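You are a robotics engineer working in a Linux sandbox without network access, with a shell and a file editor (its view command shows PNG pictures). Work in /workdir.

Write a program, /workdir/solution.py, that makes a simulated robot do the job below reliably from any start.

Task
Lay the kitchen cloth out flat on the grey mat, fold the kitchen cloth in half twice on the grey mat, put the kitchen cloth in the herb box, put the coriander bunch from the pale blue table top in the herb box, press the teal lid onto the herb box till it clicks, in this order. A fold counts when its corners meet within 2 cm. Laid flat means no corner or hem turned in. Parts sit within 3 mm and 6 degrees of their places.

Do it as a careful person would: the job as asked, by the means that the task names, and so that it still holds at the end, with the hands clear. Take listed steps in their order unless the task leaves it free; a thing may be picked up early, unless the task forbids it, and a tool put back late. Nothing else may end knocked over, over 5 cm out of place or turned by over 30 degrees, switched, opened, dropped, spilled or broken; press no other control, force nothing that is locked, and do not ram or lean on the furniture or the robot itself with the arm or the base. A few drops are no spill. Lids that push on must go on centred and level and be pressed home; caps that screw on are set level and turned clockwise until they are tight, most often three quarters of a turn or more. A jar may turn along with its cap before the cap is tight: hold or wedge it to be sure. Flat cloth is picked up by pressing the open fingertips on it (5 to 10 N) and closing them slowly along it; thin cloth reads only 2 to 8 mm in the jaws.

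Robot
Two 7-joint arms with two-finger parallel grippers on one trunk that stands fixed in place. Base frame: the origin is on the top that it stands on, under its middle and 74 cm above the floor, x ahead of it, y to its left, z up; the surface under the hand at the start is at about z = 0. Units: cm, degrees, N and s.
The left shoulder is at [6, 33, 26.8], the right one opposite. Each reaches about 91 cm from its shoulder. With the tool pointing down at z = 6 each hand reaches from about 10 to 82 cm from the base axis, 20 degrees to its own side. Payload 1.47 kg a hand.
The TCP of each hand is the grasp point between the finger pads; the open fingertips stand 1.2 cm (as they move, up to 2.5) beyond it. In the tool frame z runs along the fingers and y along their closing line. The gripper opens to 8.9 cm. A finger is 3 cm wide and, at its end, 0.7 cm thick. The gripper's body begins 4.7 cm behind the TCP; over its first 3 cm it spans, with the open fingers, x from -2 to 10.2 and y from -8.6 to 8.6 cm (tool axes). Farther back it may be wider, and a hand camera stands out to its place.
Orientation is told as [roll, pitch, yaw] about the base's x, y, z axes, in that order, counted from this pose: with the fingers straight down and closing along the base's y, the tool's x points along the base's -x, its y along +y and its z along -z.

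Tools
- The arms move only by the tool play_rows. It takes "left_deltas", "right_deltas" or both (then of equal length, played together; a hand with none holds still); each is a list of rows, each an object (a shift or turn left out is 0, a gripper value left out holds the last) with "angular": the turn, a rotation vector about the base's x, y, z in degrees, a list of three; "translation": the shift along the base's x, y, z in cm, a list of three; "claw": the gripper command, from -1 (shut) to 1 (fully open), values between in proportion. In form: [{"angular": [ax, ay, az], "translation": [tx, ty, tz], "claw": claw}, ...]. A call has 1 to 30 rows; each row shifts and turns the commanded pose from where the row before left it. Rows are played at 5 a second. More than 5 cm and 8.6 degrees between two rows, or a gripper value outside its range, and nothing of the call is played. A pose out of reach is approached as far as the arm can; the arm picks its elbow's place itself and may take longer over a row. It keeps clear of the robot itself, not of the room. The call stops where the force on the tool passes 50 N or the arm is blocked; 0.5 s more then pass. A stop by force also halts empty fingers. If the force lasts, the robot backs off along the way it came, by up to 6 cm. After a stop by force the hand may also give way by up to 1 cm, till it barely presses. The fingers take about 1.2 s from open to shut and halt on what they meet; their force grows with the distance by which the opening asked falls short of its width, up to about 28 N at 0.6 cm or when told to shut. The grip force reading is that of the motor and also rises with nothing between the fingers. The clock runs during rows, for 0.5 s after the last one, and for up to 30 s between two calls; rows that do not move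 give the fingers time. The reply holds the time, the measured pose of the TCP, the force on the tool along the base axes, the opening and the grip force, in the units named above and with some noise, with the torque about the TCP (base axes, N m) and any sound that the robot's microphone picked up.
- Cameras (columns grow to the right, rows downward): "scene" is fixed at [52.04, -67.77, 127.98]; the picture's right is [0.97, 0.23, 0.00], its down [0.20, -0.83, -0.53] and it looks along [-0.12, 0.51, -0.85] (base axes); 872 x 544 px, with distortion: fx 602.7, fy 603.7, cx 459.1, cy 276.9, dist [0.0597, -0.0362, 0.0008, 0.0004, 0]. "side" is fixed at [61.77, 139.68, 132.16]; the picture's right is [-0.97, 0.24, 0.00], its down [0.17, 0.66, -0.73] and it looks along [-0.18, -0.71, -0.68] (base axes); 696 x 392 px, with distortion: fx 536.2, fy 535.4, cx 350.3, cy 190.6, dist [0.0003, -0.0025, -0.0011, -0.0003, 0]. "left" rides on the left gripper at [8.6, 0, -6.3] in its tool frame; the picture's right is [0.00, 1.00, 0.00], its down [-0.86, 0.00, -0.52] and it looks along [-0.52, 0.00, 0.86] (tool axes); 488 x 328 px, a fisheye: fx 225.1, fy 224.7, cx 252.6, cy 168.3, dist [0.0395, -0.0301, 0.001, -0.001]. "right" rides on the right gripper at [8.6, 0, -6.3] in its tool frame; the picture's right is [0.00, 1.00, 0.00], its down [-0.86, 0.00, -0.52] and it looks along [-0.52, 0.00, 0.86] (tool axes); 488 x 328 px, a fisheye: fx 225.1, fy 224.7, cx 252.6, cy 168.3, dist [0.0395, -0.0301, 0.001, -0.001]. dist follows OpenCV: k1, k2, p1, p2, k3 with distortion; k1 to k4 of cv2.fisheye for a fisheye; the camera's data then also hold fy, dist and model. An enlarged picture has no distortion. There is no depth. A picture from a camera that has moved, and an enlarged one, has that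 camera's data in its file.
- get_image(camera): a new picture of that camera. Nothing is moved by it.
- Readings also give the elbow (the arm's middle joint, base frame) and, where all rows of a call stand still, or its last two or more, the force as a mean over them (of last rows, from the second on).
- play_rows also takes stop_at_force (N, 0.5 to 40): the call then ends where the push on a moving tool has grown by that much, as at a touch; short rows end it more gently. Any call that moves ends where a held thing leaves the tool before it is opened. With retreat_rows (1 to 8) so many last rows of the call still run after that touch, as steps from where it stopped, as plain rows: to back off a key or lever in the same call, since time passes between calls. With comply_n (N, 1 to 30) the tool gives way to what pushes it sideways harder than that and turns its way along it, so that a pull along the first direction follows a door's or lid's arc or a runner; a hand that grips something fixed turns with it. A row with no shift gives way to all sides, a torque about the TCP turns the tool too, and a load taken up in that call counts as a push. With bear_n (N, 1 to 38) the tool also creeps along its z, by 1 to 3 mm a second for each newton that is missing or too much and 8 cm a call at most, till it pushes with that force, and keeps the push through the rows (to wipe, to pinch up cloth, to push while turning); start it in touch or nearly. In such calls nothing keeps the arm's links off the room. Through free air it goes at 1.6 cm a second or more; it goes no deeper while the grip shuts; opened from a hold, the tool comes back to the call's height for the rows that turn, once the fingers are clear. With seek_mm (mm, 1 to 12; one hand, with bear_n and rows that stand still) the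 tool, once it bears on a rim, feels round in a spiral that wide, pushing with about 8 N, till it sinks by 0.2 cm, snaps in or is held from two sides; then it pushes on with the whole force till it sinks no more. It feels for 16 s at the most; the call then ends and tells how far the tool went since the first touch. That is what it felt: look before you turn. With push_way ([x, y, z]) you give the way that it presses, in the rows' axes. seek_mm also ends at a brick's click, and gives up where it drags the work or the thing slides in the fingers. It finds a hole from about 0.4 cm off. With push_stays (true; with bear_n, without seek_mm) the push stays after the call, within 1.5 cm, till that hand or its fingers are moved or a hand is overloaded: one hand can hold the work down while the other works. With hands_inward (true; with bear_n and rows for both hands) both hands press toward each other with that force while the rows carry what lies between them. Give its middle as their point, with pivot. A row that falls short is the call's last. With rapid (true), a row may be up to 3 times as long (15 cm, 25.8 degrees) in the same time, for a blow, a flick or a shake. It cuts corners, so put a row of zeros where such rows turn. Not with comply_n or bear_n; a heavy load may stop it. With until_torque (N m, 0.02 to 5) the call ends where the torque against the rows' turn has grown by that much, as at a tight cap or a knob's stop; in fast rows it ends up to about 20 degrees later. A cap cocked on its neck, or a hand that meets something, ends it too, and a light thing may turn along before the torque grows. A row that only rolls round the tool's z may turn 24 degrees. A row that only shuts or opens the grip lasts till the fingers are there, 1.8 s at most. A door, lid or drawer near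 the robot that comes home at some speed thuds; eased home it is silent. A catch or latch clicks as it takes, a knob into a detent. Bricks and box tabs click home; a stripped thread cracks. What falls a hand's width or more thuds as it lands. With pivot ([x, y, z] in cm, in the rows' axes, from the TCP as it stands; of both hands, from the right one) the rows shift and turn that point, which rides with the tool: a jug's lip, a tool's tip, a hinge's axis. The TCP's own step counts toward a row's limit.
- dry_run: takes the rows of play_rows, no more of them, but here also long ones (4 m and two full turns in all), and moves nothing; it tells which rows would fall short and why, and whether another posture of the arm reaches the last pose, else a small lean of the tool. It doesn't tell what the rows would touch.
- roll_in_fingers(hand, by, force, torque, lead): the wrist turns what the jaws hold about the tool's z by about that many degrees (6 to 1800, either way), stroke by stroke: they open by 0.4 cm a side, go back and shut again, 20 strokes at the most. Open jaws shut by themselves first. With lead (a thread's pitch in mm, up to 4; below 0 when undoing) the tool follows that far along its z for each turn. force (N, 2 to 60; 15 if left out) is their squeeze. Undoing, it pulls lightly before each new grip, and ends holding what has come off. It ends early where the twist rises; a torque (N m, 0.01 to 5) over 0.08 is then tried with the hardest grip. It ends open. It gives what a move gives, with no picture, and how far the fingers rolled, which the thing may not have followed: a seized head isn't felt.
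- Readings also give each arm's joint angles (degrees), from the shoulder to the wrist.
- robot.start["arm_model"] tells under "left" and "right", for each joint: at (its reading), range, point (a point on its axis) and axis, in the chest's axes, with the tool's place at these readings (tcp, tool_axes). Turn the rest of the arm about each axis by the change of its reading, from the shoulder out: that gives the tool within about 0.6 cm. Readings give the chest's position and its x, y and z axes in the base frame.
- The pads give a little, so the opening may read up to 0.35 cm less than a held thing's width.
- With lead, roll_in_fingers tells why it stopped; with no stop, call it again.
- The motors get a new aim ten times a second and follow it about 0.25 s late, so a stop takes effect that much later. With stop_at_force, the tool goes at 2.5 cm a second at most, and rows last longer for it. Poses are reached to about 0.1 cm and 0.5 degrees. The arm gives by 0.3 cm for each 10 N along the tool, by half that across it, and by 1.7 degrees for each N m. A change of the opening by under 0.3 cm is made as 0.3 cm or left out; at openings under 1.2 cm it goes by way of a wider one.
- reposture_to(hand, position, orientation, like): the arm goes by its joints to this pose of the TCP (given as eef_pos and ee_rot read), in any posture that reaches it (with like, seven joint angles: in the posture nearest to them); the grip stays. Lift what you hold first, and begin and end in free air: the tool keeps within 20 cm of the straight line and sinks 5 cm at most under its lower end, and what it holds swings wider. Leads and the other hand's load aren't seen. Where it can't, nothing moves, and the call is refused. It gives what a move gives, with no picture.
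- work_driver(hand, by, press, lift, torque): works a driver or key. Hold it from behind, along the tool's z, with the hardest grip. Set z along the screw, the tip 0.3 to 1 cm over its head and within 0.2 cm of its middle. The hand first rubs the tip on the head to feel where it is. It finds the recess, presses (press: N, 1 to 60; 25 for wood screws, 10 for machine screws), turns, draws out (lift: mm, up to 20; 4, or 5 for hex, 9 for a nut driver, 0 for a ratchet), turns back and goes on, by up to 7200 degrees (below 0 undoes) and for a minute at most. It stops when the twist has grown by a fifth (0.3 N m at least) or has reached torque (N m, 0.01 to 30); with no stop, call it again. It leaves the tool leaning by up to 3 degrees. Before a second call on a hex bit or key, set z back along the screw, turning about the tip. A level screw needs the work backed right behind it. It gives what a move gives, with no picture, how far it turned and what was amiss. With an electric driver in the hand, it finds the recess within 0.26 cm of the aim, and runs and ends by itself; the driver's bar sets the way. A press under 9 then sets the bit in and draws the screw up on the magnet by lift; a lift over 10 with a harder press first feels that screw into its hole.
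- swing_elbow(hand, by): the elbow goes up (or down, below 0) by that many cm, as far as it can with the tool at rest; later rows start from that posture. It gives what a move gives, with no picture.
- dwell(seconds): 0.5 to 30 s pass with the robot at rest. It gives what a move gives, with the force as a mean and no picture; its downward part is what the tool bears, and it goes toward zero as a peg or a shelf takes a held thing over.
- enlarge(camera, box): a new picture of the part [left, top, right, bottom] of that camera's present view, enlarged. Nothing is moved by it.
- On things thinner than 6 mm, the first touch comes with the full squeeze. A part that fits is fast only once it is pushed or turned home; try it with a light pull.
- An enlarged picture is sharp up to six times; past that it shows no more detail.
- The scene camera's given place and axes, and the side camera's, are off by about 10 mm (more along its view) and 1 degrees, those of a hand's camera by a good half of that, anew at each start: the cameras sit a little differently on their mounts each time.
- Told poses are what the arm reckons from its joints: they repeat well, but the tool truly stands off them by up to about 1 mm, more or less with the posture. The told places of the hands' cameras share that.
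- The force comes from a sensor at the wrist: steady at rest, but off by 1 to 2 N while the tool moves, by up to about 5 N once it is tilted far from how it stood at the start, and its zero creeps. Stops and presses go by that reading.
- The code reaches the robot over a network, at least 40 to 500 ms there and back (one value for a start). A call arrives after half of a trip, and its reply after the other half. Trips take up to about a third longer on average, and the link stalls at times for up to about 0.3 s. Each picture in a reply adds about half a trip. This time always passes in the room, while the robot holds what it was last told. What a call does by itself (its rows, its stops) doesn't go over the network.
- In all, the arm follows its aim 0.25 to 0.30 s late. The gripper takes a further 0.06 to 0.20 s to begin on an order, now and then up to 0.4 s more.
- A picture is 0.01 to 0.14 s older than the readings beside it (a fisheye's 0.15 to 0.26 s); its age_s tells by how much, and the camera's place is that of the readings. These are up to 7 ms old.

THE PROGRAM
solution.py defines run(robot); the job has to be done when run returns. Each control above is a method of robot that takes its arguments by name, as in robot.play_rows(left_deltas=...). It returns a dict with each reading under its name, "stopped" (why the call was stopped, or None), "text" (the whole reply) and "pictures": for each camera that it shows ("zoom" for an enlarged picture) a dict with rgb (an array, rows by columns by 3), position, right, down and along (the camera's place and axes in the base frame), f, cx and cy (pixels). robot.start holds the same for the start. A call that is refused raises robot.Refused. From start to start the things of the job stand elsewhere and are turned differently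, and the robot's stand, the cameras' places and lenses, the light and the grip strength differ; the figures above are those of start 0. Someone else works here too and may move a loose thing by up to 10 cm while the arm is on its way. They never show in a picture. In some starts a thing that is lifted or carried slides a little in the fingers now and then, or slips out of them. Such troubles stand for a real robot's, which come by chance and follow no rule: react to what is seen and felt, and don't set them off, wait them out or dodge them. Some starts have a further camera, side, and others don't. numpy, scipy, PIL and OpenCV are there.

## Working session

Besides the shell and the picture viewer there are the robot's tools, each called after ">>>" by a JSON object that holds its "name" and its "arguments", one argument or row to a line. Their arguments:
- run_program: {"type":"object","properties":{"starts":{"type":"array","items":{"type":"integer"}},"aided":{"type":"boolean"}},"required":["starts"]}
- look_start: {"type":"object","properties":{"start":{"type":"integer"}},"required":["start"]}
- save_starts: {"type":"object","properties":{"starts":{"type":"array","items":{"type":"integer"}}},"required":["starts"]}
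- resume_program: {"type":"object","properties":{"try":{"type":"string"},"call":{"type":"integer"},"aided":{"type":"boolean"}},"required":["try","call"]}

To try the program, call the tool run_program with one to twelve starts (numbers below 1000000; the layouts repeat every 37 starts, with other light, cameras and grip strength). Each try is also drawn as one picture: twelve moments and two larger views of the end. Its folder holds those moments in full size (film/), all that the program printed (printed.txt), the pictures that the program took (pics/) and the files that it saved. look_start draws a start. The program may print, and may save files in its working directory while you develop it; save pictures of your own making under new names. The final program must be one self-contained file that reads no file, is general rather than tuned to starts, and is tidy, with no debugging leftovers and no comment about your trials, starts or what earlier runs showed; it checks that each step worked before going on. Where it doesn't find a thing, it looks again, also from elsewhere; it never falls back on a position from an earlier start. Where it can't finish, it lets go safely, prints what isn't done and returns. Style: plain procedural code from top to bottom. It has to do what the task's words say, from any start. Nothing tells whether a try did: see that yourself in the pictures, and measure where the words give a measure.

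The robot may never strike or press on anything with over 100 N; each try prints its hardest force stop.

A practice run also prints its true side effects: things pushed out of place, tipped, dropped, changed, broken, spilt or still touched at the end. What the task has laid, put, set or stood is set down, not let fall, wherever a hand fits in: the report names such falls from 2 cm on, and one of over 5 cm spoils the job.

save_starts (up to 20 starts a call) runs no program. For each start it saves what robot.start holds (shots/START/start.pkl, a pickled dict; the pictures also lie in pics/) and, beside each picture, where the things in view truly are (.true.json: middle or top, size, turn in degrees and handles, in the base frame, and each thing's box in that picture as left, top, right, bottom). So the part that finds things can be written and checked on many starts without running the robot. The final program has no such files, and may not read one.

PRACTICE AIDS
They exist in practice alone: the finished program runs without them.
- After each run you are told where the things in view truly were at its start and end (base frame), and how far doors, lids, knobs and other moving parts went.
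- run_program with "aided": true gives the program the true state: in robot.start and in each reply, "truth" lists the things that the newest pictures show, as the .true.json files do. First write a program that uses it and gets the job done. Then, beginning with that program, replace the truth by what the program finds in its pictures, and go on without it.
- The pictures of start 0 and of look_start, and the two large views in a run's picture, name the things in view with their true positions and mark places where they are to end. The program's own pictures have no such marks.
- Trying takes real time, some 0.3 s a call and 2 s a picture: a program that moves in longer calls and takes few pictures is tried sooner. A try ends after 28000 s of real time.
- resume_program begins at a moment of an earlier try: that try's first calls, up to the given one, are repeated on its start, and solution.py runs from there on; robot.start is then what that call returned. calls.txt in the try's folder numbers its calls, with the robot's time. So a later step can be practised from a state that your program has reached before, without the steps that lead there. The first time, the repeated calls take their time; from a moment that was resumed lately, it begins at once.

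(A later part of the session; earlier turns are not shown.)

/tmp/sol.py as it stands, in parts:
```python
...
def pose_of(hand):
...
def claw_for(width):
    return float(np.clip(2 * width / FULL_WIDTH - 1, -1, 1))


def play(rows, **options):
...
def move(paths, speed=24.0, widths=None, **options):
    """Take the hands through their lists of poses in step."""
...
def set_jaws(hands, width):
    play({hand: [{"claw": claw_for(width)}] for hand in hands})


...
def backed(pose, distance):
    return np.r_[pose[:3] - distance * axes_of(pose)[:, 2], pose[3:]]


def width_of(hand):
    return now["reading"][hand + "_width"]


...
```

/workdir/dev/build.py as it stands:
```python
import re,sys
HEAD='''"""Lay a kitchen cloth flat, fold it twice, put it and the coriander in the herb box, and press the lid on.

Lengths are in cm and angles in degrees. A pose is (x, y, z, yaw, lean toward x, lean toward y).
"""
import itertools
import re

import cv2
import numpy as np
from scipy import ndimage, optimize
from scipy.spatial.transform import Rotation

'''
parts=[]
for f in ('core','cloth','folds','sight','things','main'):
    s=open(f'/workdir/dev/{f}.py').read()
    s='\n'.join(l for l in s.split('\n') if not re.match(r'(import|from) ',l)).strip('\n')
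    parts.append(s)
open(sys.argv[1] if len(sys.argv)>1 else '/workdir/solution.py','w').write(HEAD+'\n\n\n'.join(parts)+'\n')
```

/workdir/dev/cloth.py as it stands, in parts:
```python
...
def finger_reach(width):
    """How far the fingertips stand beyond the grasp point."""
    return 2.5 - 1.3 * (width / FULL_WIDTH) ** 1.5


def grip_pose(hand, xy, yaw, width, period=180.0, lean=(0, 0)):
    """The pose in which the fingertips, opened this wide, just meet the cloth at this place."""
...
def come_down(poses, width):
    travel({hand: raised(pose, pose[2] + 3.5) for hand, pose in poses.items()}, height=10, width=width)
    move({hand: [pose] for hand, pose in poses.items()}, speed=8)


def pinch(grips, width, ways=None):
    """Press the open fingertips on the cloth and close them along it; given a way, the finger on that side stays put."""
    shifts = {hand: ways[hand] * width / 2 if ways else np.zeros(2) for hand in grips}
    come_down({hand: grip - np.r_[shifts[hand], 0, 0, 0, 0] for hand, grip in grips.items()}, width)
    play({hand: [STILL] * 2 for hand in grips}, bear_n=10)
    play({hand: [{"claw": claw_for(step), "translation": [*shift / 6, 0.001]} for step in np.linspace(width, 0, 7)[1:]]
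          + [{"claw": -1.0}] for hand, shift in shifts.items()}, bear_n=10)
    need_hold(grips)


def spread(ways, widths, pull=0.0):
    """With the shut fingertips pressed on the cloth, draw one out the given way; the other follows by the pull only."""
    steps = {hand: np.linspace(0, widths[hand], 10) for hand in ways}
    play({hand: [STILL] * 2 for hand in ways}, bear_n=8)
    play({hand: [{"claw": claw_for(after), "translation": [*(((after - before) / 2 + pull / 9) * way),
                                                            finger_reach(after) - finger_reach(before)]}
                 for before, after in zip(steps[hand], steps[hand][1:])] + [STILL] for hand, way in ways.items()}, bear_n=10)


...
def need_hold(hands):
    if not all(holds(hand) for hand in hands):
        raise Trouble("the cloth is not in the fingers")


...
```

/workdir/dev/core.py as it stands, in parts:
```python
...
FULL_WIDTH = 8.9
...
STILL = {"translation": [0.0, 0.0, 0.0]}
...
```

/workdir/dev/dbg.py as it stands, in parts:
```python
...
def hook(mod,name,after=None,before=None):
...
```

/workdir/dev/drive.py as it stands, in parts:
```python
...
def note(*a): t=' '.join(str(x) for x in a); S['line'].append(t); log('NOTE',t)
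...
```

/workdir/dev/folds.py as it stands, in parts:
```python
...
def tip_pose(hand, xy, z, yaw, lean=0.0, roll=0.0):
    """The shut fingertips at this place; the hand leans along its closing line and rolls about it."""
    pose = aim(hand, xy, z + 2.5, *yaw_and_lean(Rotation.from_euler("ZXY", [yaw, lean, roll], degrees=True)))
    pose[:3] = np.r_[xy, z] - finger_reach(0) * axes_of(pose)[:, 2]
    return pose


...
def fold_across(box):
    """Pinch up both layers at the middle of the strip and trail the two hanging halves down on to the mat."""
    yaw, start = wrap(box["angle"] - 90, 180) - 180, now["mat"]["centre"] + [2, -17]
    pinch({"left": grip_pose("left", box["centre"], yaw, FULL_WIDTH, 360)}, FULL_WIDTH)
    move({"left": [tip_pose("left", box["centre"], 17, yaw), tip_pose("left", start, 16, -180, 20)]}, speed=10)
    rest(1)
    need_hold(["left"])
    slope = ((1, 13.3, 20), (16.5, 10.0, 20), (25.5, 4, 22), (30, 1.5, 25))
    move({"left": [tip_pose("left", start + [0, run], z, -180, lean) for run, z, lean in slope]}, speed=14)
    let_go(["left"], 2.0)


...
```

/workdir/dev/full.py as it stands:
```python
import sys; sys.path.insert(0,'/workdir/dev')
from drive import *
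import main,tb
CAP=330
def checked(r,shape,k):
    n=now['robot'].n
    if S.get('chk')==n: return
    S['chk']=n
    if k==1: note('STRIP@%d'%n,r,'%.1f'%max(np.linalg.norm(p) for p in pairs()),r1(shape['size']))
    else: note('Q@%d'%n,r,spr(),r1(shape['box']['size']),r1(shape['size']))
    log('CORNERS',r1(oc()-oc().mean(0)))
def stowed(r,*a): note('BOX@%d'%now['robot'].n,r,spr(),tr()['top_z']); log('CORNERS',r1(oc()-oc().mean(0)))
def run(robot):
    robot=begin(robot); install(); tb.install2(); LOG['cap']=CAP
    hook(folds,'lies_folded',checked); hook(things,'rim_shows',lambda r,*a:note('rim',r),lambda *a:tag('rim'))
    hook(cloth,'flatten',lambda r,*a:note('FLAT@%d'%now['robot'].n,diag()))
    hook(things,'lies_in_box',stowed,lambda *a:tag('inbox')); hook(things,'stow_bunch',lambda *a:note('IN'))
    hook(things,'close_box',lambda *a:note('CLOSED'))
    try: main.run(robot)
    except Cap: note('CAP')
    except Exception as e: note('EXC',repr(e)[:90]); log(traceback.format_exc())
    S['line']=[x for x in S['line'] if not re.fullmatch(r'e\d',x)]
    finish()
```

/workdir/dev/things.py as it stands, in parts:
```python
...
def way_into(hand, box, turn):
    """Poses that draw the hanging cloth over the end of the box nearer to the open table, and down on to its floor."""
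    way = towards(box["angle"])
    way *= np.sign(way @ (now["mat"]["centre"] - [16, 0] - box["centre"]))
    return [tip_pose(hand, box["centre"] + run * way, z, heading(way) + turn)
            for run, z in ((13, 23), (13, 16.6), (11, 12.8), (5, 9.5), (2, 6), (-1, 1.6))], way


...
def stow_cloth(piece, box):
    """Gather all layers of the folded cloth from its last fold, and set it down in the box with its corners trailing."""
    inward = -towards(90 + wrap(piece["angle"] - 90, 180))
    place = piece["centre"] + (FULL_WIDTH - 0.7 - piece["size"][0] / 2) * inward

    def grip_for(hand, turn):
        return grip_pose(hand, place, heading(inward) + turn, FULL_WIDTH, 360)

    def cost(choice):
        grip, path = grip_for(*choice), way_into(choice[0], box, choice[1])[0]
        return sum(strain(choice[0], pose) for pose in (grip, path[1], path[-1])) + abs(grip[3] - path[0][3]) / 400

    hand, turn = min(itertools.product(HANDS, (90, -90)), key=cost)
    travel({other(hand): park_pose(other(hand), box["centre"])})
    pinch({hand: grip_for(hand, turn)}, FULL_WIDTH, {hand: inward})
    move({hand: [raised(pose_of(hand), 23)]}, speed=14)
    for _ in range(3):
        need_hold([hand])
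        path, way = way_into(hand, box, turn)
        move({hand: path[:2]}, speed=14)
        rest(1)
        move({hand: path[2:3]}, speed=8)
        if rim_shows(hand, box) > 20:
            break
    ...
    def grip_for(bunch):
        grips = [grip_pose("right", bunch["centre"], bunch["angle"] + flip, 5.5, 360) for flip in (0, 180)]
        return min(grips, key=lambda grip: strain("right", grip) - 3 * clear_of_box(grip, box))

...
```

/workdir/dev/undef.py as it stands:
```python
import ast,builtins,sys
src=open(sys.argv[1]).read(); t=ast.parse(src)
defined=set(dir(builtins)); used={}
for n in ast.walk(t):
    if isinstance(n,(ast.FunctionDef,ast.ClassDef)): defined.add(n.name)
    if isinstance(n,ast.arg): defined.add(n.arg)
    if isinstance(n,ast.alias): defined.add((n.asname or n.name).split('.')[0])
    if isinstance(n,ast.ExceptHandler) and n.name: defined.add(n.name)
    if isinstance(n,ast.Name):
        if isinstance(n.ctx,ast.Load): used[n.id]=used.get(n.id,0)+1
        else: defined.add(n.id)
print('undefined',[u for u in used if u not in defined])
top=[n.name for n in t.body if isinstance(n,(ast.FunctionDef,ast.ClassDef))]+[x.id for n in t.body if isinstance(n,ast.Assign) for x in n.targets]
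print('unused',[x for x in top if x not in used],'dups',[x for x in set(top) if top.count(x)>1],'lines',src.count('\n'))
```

View /tmp/m.png

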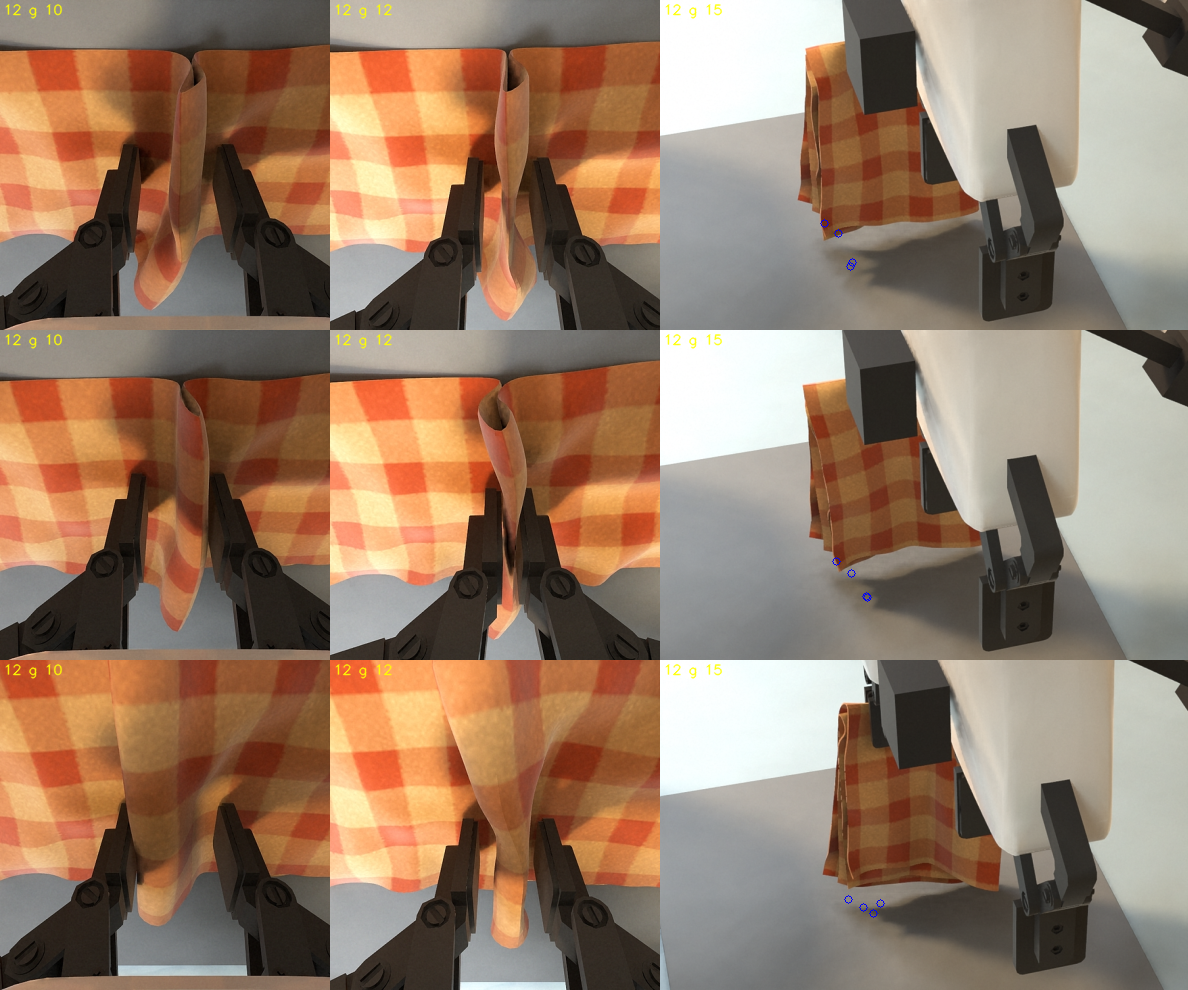

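```bash
cd /workdir/dev; python3 show.py 146 rim,inbox 6 260 13,24,26,27 ; for s in 13 24 26 27; do echo == $s; awk '/NOTE Q@.*True/{f=1} /NOTE BOX@.*True/{if(f){print; getline; print; exit}} f' ../runs/146_start$s/log.txt | grep -E "play_rows|dwell|  [lr] n|cloth|NOTE|CORN" | tail -n 36 | awk '/play_rows|dwell/{printf "\n%s %s",$1,$5; next} /  [lr] n/{printf " %s %s%s%s %s",$1,$3,$4,$5,$12; next} {sub(/^ +/," ");gsub(/, /,",");printf "%s",$0}' | cut -c1-170; echo; done
```

```text
== 13

273  r [38.6,32.3,2.0] w8.93 cloth [[31.7,20.5,0.4],[32.6,19.7,0.9],[32.7,19.2,1.1],[32.4,19.9,1.9]] 0.28 top1.9
274 bear_n=10 r [38.6,32.2,1.8] w8.96 cloth [[31.7,20.5,0.4],[32.6,19.7,0.9],[32.7,19.2,1.1],[32.4,19.9,1.9]] 0.28 top1.9
275 bear_n=10 r [38.6,28.5,3.0] w1.93 cloth [[32.1,20.7,0.4],[33.0,19.9,0.9],[33.1,19.4,1.1],[32.7,20.1,1.8]] 0.17 top4.3
276  r [38.6,27.9,21.4] w0.84 cloth [[32.4,28.8,9.1],[32.9,27.3,9.4],[32.1,27.0,9.6],[32.4,25.2,10.1]] 0.06 top22.8
277  r [38.2,-4.2,19.3] w0.76 cloth [[44.1,-3.5,6.7],[43.7,-1.9,7.3],[44.5,-1.4,7.6],[43.9,0.4,8.3]] 0.07 top20.6
278 seconds=1 cloth [[44.0,-3.3,6.6],[43.6,-1.8,7.3],[44.4,-1.3,7.6],[43.9,0.4,8.2]] 0.07 top20.6
279  r [38.4,-6.0,15.3] w0.76 cloth [[44.5,-4.5,2.8],[43.9,-2.8,3.5],[44.6,-2.7,3.7],[44.2,-1.1,4.4]] 0.07 top16.6NOTE rim 79
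281 stop_at_force=8 r [39.4,-18.0,4.0] w0.76 cloth [[44.5,-7.8,0.5],[44.4,-7.9,1.1],[44.8,-7.8,1.3],[44.7,-8.1,2.4]] 0.18 top5.4
282  r [39.7,-21.0,3.0] w5.96 cloth [[44.4,-7.8,0.5],[44.3,-7.9,1.1],[44.7,-7.8,1.2],[44.6,-8.1,2.4]] 0.24 top3.0
283  r [39.7,-20.9,11.1] w5.96 cloth [[44.4,-7.8,0.5],[44.3,-7.9,1.1],[44.7,-7.8,1.2],[44.6,-8.1,2.4]] 0.24 top3.0
284  l [36.1,54.2,33.1] w8.88 r [32.7,-17.0,29.7] w8.88 cloth [[44.4,-7.8,0.5],[44.3,-7.9,1.1],[44.7,-7.8,1.2],[44.6,-8.1,2.4]] 0.24 top3.0NOTE BOX@286 True spread 1.9 0.

== 24

162  r [38.2,19.9,1.8] w8.87 cloth [[33.2,7.5,0.9],[32.6,8.5,1.4],[31.6,9.9,0.4],[32.6,8.7,1.1]] 0.25 top3.7
163 bear_n=10 r [38.2,19.9,1.8] w8.93 cloth [[33.2,7.5,1.0],[32.6,8.6,1.4],[31.6,9.9,0.4],[32.6,8.7,1.1]] 0.25 top3.7
164 bear_n=10 r [38.5,16.0,2.7] w3.6 cloth [[33.6,7.1,1.0],[33.0,8.1,1.5],[32.0,9.4,0.4],[33.0,8.3,1.1]] 0.18 top4.5
165  r [38.3,15.5,22.0] w0.53 cloth [[33.3,13.0,11.0],[32.8,12.8,12.5],[32.3,14.5,12.6],[33.3,13.4,12.4]] 0.07 top24.8
166  r [43.6,-32.3,19.1] w0.53 cloth [[38.8,-29.5,8.1],[38.3,-29.1,9.7],[39.9,-27.5,9.6],[39.5,-29.1,9.4]] 0.07 top22.0
167 seconds=1 cloth [[38.8,-29.5,8.1],[38.3,-29.2,9.7],[39.7,-27.7,9.6],[39.3,-29.3,9.4]] 0.07 top22.0
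168  r [45.2,-31.2,15.3] w0.53 cloth [[40.0,-28.4,4.6],[39.8,-27.9,6.1],[41.2,-27.2,6.9],[41.0,-28.5,6.1]] 0.08 top18.2NOTE rim 76
170 stop_at_force=8 r [54.9,-24.3,4.1] w0.53 cloth [[45.4,-24.7,0.5],[46.2,-23.5,0.7],[48.4,-21.3,0.5],[47.4,-24.6,0.5]] 0.14 top7.0
171  r [57.5,-22.5,3.2] w6.0 cloth [[45.3,-24.5,0.5],[46.2,-23.3,0.7],[48.5,-21.5,0.5],[47.5,-24.9,0.5]] 0.21 top4.4
172  r [57.4,-22.7,11.1] w6.0 cloth [[45.3,-24.4,0.5],[46.2,-23.2,0.6],[48.5,-21.5,0.5],[47.4,-24.8,0.5]] 0.21 top4.1
173  l [36.0,44.0,32.9] w8.84 r [47.4,-24.9,29.8] w8.87 cloth [[45.3,-24.4,0.5],[46.2,-23.2,0.6],[48.5,-21.5,0.5],[47.4,-24.8,0.5]] 0.21 top4.1NOTE BOX@175 True spread 4.

== 26
 cloth [[32.0,18.8,0.6],[32.3,18.8,1.7],[31.2,19.8,0.5],[31.5,19.0,0.5]] 0.25 top2.7
144 bear_n=10 r [38.2,31.2,1.8] w8.93 cloth [[32.0,18.8,0.6],[32.3,18.8,1.7],[31.2,19.8,0.5],[31.5,19.0,0.5]] 0.25 top2.7
145 bear_n=10 r [38.3,27.3,2.8] w2.81 cloth [[32.3,18.8,0.6],[32.6,18.8,1.7],[31.5,19.7,0.5],[31.9,19.0,0.5]] 0.18 top4.4
146  r [38.2,26.7,21.3] w1.44 cloth [[32.5,26.4,9.9],[32.8,24.6,10.3],[35.2,28.2,6.7],[32.9,26.9,9.3]] 0.07 top22.9
147  r [53.7,-7.7,19.2] w0.72 cloth [[56.8,-11.3,7.4],[57.9,-10.3,8.0],[54.8,-10.1,3.6],[56.5,-11.1,6.8]] 0.07 top20.9
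148 seconds=1 cloth [[56.7,-11.3,7.4],[57.9,-10.4,8.0],[54.8,-10.1,3.6],[56.5,-11.1,6.8]] 0.07 top20.9
149  r [52.2,-8.9,15.3] w0.72 cloth [[56.4,-11.8,3.7],[57.4,-10.8,4.4],[55.1,-10.1,0.1],[56.1,-11.7,3.1]] 0.08 top17.0NOTE rim 87
151 stop_at_force=8 r [42.7,-16.4,4.1] w0.72 cloth [[52.8,-15.9,0.7],[52.8,-15.9,1.8],[54.8,-12.5,0.8],[52.8,-15.6,0.6]] 0.19 top5.9
152  r [40.4,-18.1,3.1] w5.97 cloth [[52.8,-15.8,0.7],[52.7,-15.8,1.8],[54.7,-12.5,0.8],[52.8,-15.6,0.7]] 0.24 top3.6
153  r [40.4,-18.2,11.1] w5.97 cloth [[52.8,-15.8,0.7],[52.7,-15.8,1.8],[54.7,-12.5,0.8],[52.9,-15.6,0.6]] 0.24 top3.6
154  l [36.0,53.8,33.0] w8.85 r [36.8,-15.7,29.7] w8.85 cloth [[52.8,-15.8,0.7],[52.7,-15.8,1.8],[54.7,-12.5,0.8],[52.9,-15.6,0.6]] 0.24 top3.6 r [36.8,-15.7,29.8] w8.85 

== 27

194  r [38.2,30.4,1.9] w8.88 cloth [[32.3,18.0,0.4],[31.8,19.9,0.5],[31.7,19.0,0.5],[33.0,18.0,0.6]] 0.25 top3.4
195 bear_n=10 r [38.3,30.4,1.8] w8.91 cloth [[32.3,18.0,0.4],[31.8,19.9,0.5],[31.7,19.0,0.6],[33.0,18.0,0.6]] 0.25 top3.4
196 bear_n=10 r [38.3,26.6,2.8] w3.33 cloth [[32.5,17.7,0.4],[31.9,19.6,0.5],[31.7,19.0,0.8],[33.2,17.8,0.6]] 0.18 top4.6
197  r [38.3,25.9,21.5] w0.76 cloth [[32.1,25.1,8.8],[32.6,25.6,9.5],[31.2,23.5,11.5],[33.0,24.8,9.2]] 0.07 top23.2
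198  r [49.1,-2.6,19.2] w0.63 cloth [[55.2,-2.2,6.6],[54.3,-2.7,7.1],[56.1,-0.2,8.9],[54.4,-1.6,7.0]] 0.07 top20.9
199 seconds=1 cloth [[55.2,-2.1,6.6],[54.3,-2.6,7.2],[55.9,0.2,8.9],[54.4,-1.5,7.0]] 0.07 top21.0
200  r [49.1,-4.6,15.3] w0.63 cloth [[55.4,-3.6,2.7],[54.1,-5.2,5.7],[56.4,-1.6,5.3],[54.5,-2.8,3.1]] 0.09 top17.0NOTE rim 77
202 stop_at_force=8 r [49.0,-16.6,4.1] w0.63 cloth [[55.5,-7.2,0.5],[54.3,-9.0,0.5],[56.2,-8.6,0.8],[54.3,-6.9,0.6]] 0.18 top5.8
203  r [49.0,-19.5,3.1] w6.04 cloth [[55.4,-7.1,0.5],[54.3,-8.9,0.5],[56.3,-8.6,0.6],[54.3,-6.8,0.5]] 0.24 top3.7
204  r [48.9,-19.6,11.1] w6.04 cloth [[55.4,-7.1,0.5],[54.3,-8.9,0.5],[56.3,-8.6,0.6],[54.3,-6.8,0.5]] 0.24 top3.7
205  l [36.0,53.9,33.0] w8.88 r [42.3,-15.5,29.7] w8.88 cloth [[55.4,-7.1,0.5],[54.3,-8.9,0.5],[56.3,-8.6,0.6],[54.3,-6.8,0.5]] 0.24 top3.7NOTE BOX@207 True spread 2.7 2.
```

View /tmp/m.png

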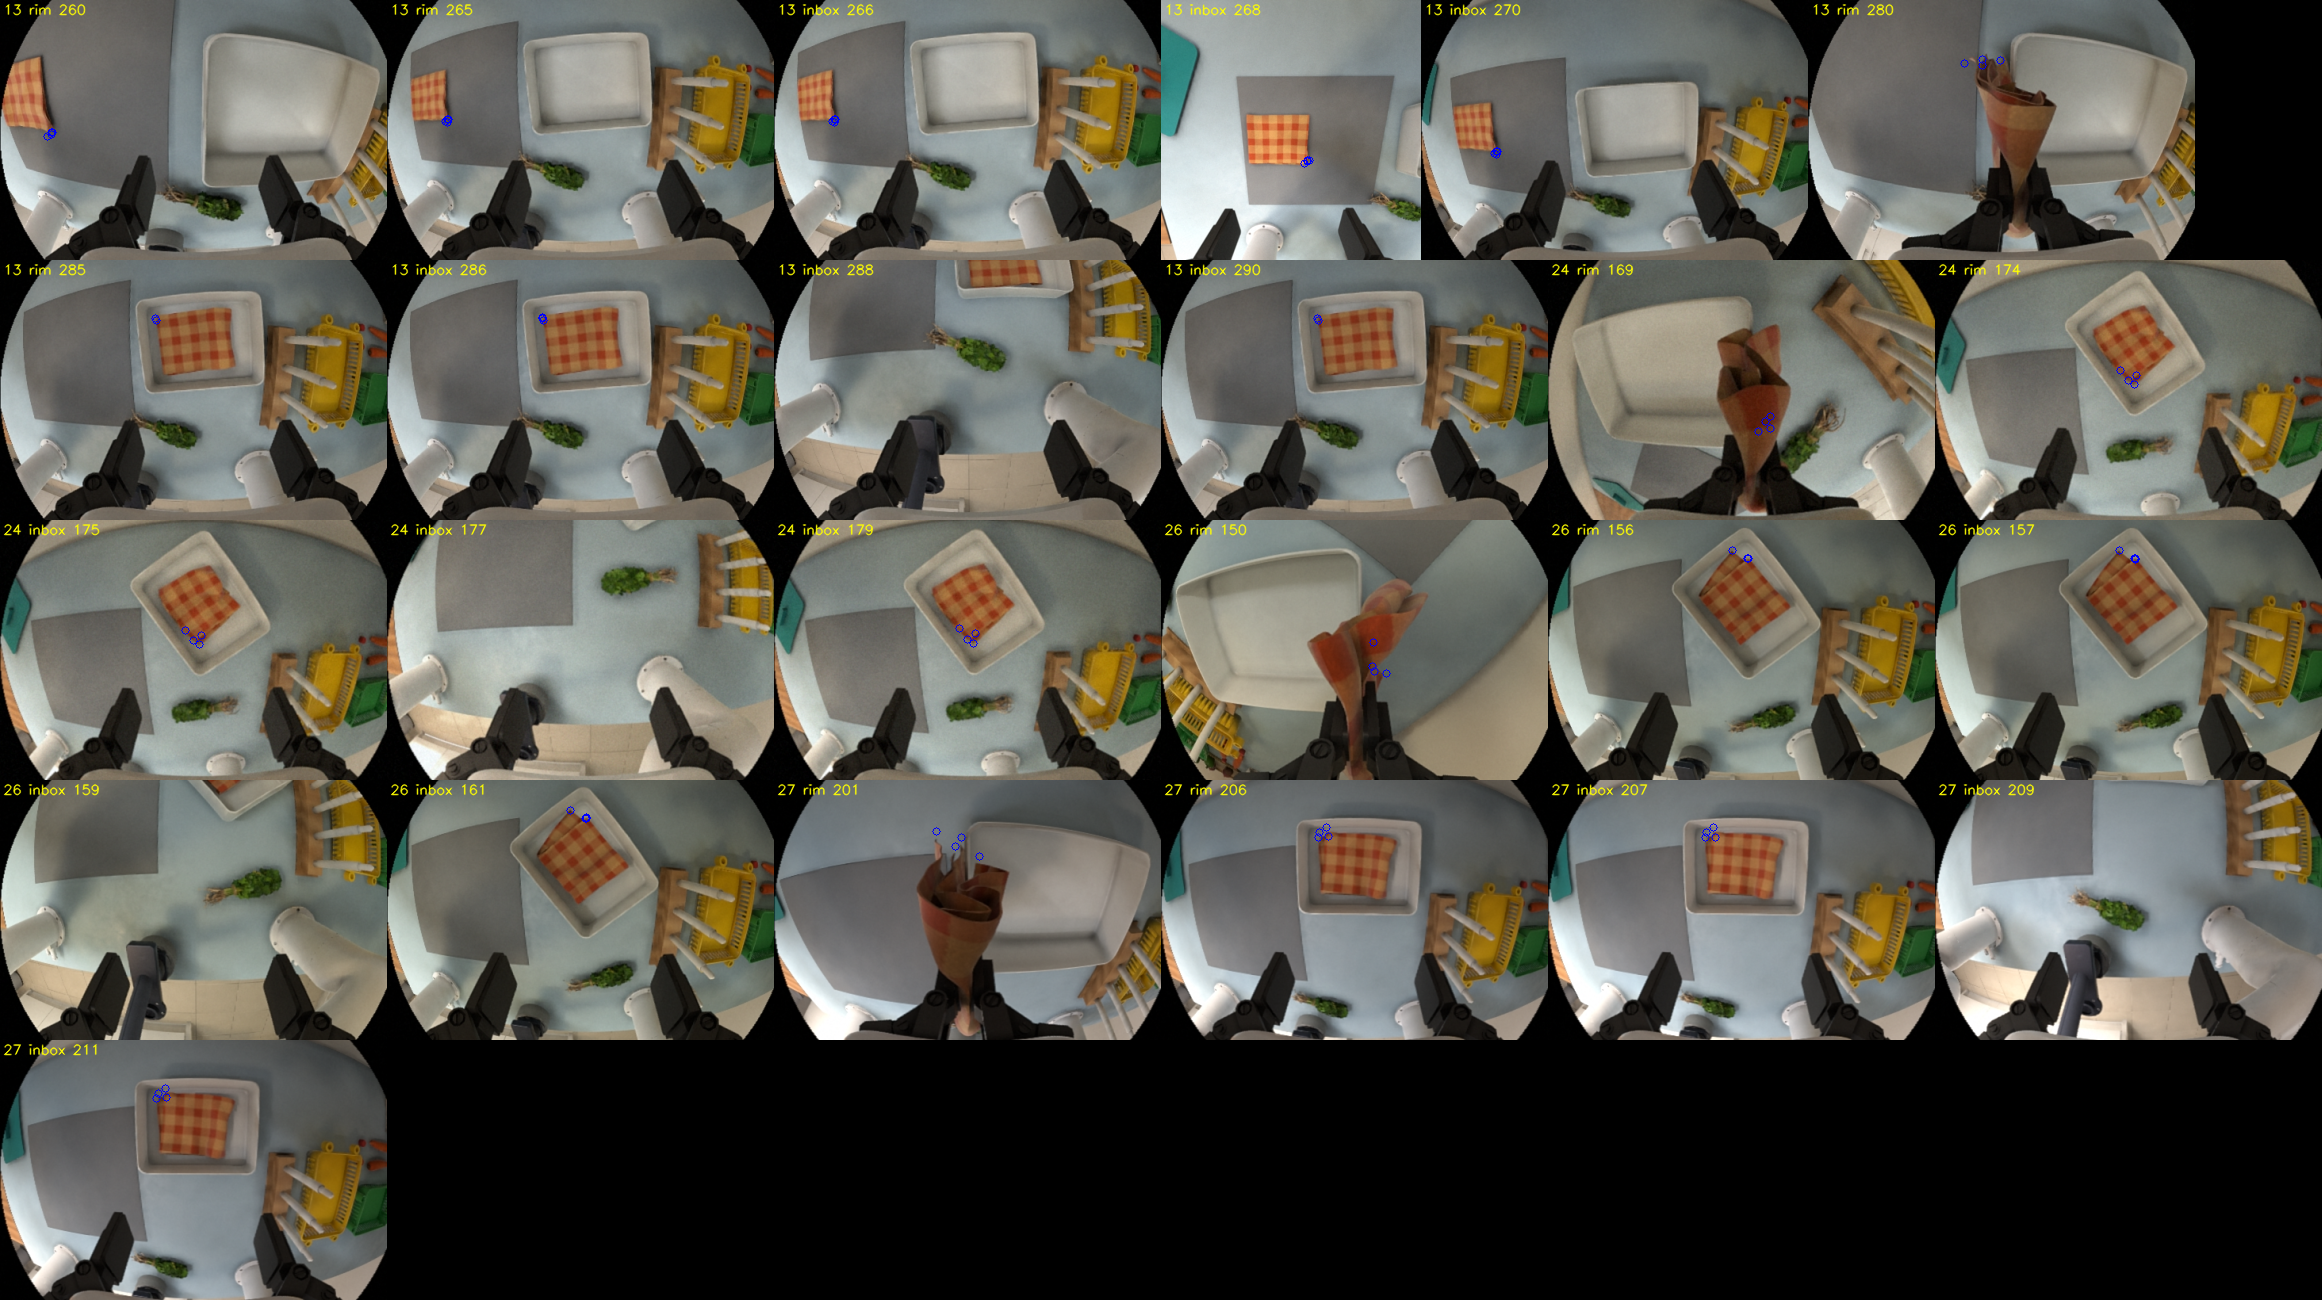

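```bash
cd /workdir/dev; cp cloth.py cloth_v7.py; cp folds.py folds_v2.py; cp things.py things_v2.py; python3 - <<'EOF'
s=open('cloth.py').read()
a=s.index('def pinch(grips'); b=s.index('def spread(')
s=s[:a]+'''def gather(grips, wide, narrow, force, ways=None):
    """Press the open fingertips on the cloth and close them along it; given a way, the finger on that side stays put."""
    shifts = {hand: ways[hand] * (wide - narrow) / 2 if ways else np.zeros(2) for hand in grips}
    come_down({hand: grip - np.r_[shifts[hand], 0, 0, 0, 0] for hand, grip in grips.items()}, wide)
    play({hand: [STILL] * 2 for hand in grips}, bear_n=force)
    play({hand: [{"claw": claw_for(step), "translation": [*shift / 6, 0.001]} for step in np.linspace(wide, narrow, 7)[1:]]
          + [{"claw": claw_for(narrow)}] for hand, shift in shifts.items()}, bear_n=force)


def pinch(grips, width, ways=None):
    gather(grips, width, 0, 10, ways)
    need_hold(grips)


def take_ridge(hand):
    """Ease the fingertips off the cloth and shut them on the ridge between them, which keeps its layers in step."""
    move({hand: [backed(pose_of(hand), 0.6 + finger_reach(0) - finger_reach(width_of(hand)))]})
    set_jaws([hand], 0)
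    need_hold([hand])


'''+s[b:]
open('cloth.py','w').write(s)
s=open('folds.py').read()
s=s.replace('''    """Pinch up both layers at the middle of the strip and trail the two hanging halves down on to the mat."""''','''    """Raise a ridge of both layers at the middle of the strip, lift it and trail the two hanging halves down on to the mat."""''')
s=s.replace('''    pinch({"left": grip_pose("left", box["centre"], yaw, FULL_WIDTH, 360)}, FULL_WIDTH)
''','''    for wide, narrow in ((4.5, 2.0), (7.0, 2.6)):
        gather({"left": grip_pose("left", box["centre"], yaw, wide, 360)}, wide, narrow, 7)
    take_ridge("left")
''')
s=s.replace('tip_pose("left", box["centre"], 17, yaw), tip_pose("left", start, 16, -180, 20)','tip_pose("left", box["centre"], 17, yaw), tip_pose("left", start, 16.5, -180, 20)')
s=s.replace("((1, 13.3, 20), (16.5, 10.0, 20), (25.5, 4, 22), (30, 1.5, 25))","((1, 13.9, 20), (16.5, 10.5, 20), (25.5, 4.2, 22), (30, 1.5, 25))")
open('folds.py','w').write(s)
s=open('things.py').read()
s=s.replace('''    place = piece["centre"] + (FULL_WIDTH - 0.7 - piece["size"][0] / 2) * inward
''','''    place = piece["centre"] + (FULL_WIDTH - 2.3 - piece["size"][0] / 2) * inward
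''')
s=s.replace('''    pinch({hand: grip_for(hand, turn)}, FULL_WIDTH, {hand: inward})
''','''    gather({hand: grip_for(hand, turn)}, FULL_WIDTH, 3.2, 7, {hand: inward})
    take_ridge(hand)
''')
open('things.py','w').write(s)
EOF
grep -H -m1 "NOTE FLAT@" ../runs/1[34]?_start*/log.txt | sed 's/..\/runs\///; s/\/log.txt:NOTE//' | awk '{printf "%s %s; ",$1,$2}'; echo; cat tb.py; python3 build.py; python3 undef.py ../solution.py
```

```text
134_start1 FLAT@112; 134_start11 FLAT@185; 134_start15 FLAT@120; 134_start2 FLAT@149; 134_start22 FLAT@263; 134_start29 FLAT@258; 134_start4 FLAT@100; 134_start7 FLAT@138; 134_start9 FLAT@90; 146_start12 FLAT@111; 146_start13 FLAT@225; 146_start14 FLAT@298; 146_start17 FLAT@202; 146_start18 FLAT@126; 146_start23 FLAT@95; 146_start24 FLAT@135; 146_start25 FLAT@198; 146_start26 FLAT@116; 146_start27 FLAT@167; 
import sys; sys.path.insert(0,'/workdir/dev')
from drive import *
def T(name):
    t=truth(name); return t and {'centre':np.array(t['centre'][:2]),'angle':t['yaw'],'z':t['centre'][2],'tilt':t.get('tilt')}
def err(name):
    def f(r,*a):
        t=T(name)
        log('FIND',name,r,t)
        if r is None: note(name.split()[-1]+':None')
        elif t and (np.linalg.norm(r['centre']-t['centre'])>.45 or t['tilt']>3): note(name.split()[-1],r1(r['centre']-t['centre']),'z',t['z'],'tilt',t['tilt'],r1(r.get('lean',0)))
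    return f
def install2():
    hook(things,'find_box',err('herb box')); hook(things,'find_lid',err('herb box lid')); hook(things,'find_bunch',err('coriander bunch'))
    hook(things,'let_go_safely',None,lambda:note('TROUBLE(%s)'%str(sys.exc_info()[1])[:60]))
    hook(things,'take_lid',None,lambda h,l:(note('take'+h[0]),tag('lid'))); hook(things,'carry_bunch',None,lambda *a:(note('carry'),tag('bunch')))
    hook(things,'press_lid',lambda r,*a:note('press',r)); hook(things,'lower',lambda r,h,*a:note('z%.1f'%pose_of(h)[2]))
def run(robot):
    robot=begin(robot); install(); install2(); LOG['cap']=200
    try:
        core.survey(); m=now['mat']['centre']
        b=things.scout(things.find_box,m+[10,-32],'box'); b=things.stow_bunch(b); note('IN'); things.close_box(b); look('right',b['centre']); note(T('herb box lid')['z'])
    except Cap: note('CAP')
    except Exception as e: note('EXC',repr(e)[:90]); log(traceback.format_exc())
    finish()
undefined []
unused [] dups [] lines 1536
```

```bash
cd /workdir/dev; sed -i 's/(2, 6), (-1, 1.6))\]/(2, 6), (-1.7, 1.6))]/' things.py; sed -i 's/^CAP=330/CAP=200/' full.py; python3 - <<'EOF'
s=open('full.py').read()
if 'take_ridge' not in s:
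    s=s.replace("    hook(things,'close_box'","    hook(cloth,'take_ridge',lambda r,h:note('ridge',width_of(h)))\n    hook(things,'close_box'")
open('full.py','w').write(s)
EOF
cp full.py ../solution.py
```

```text
(no output)
```

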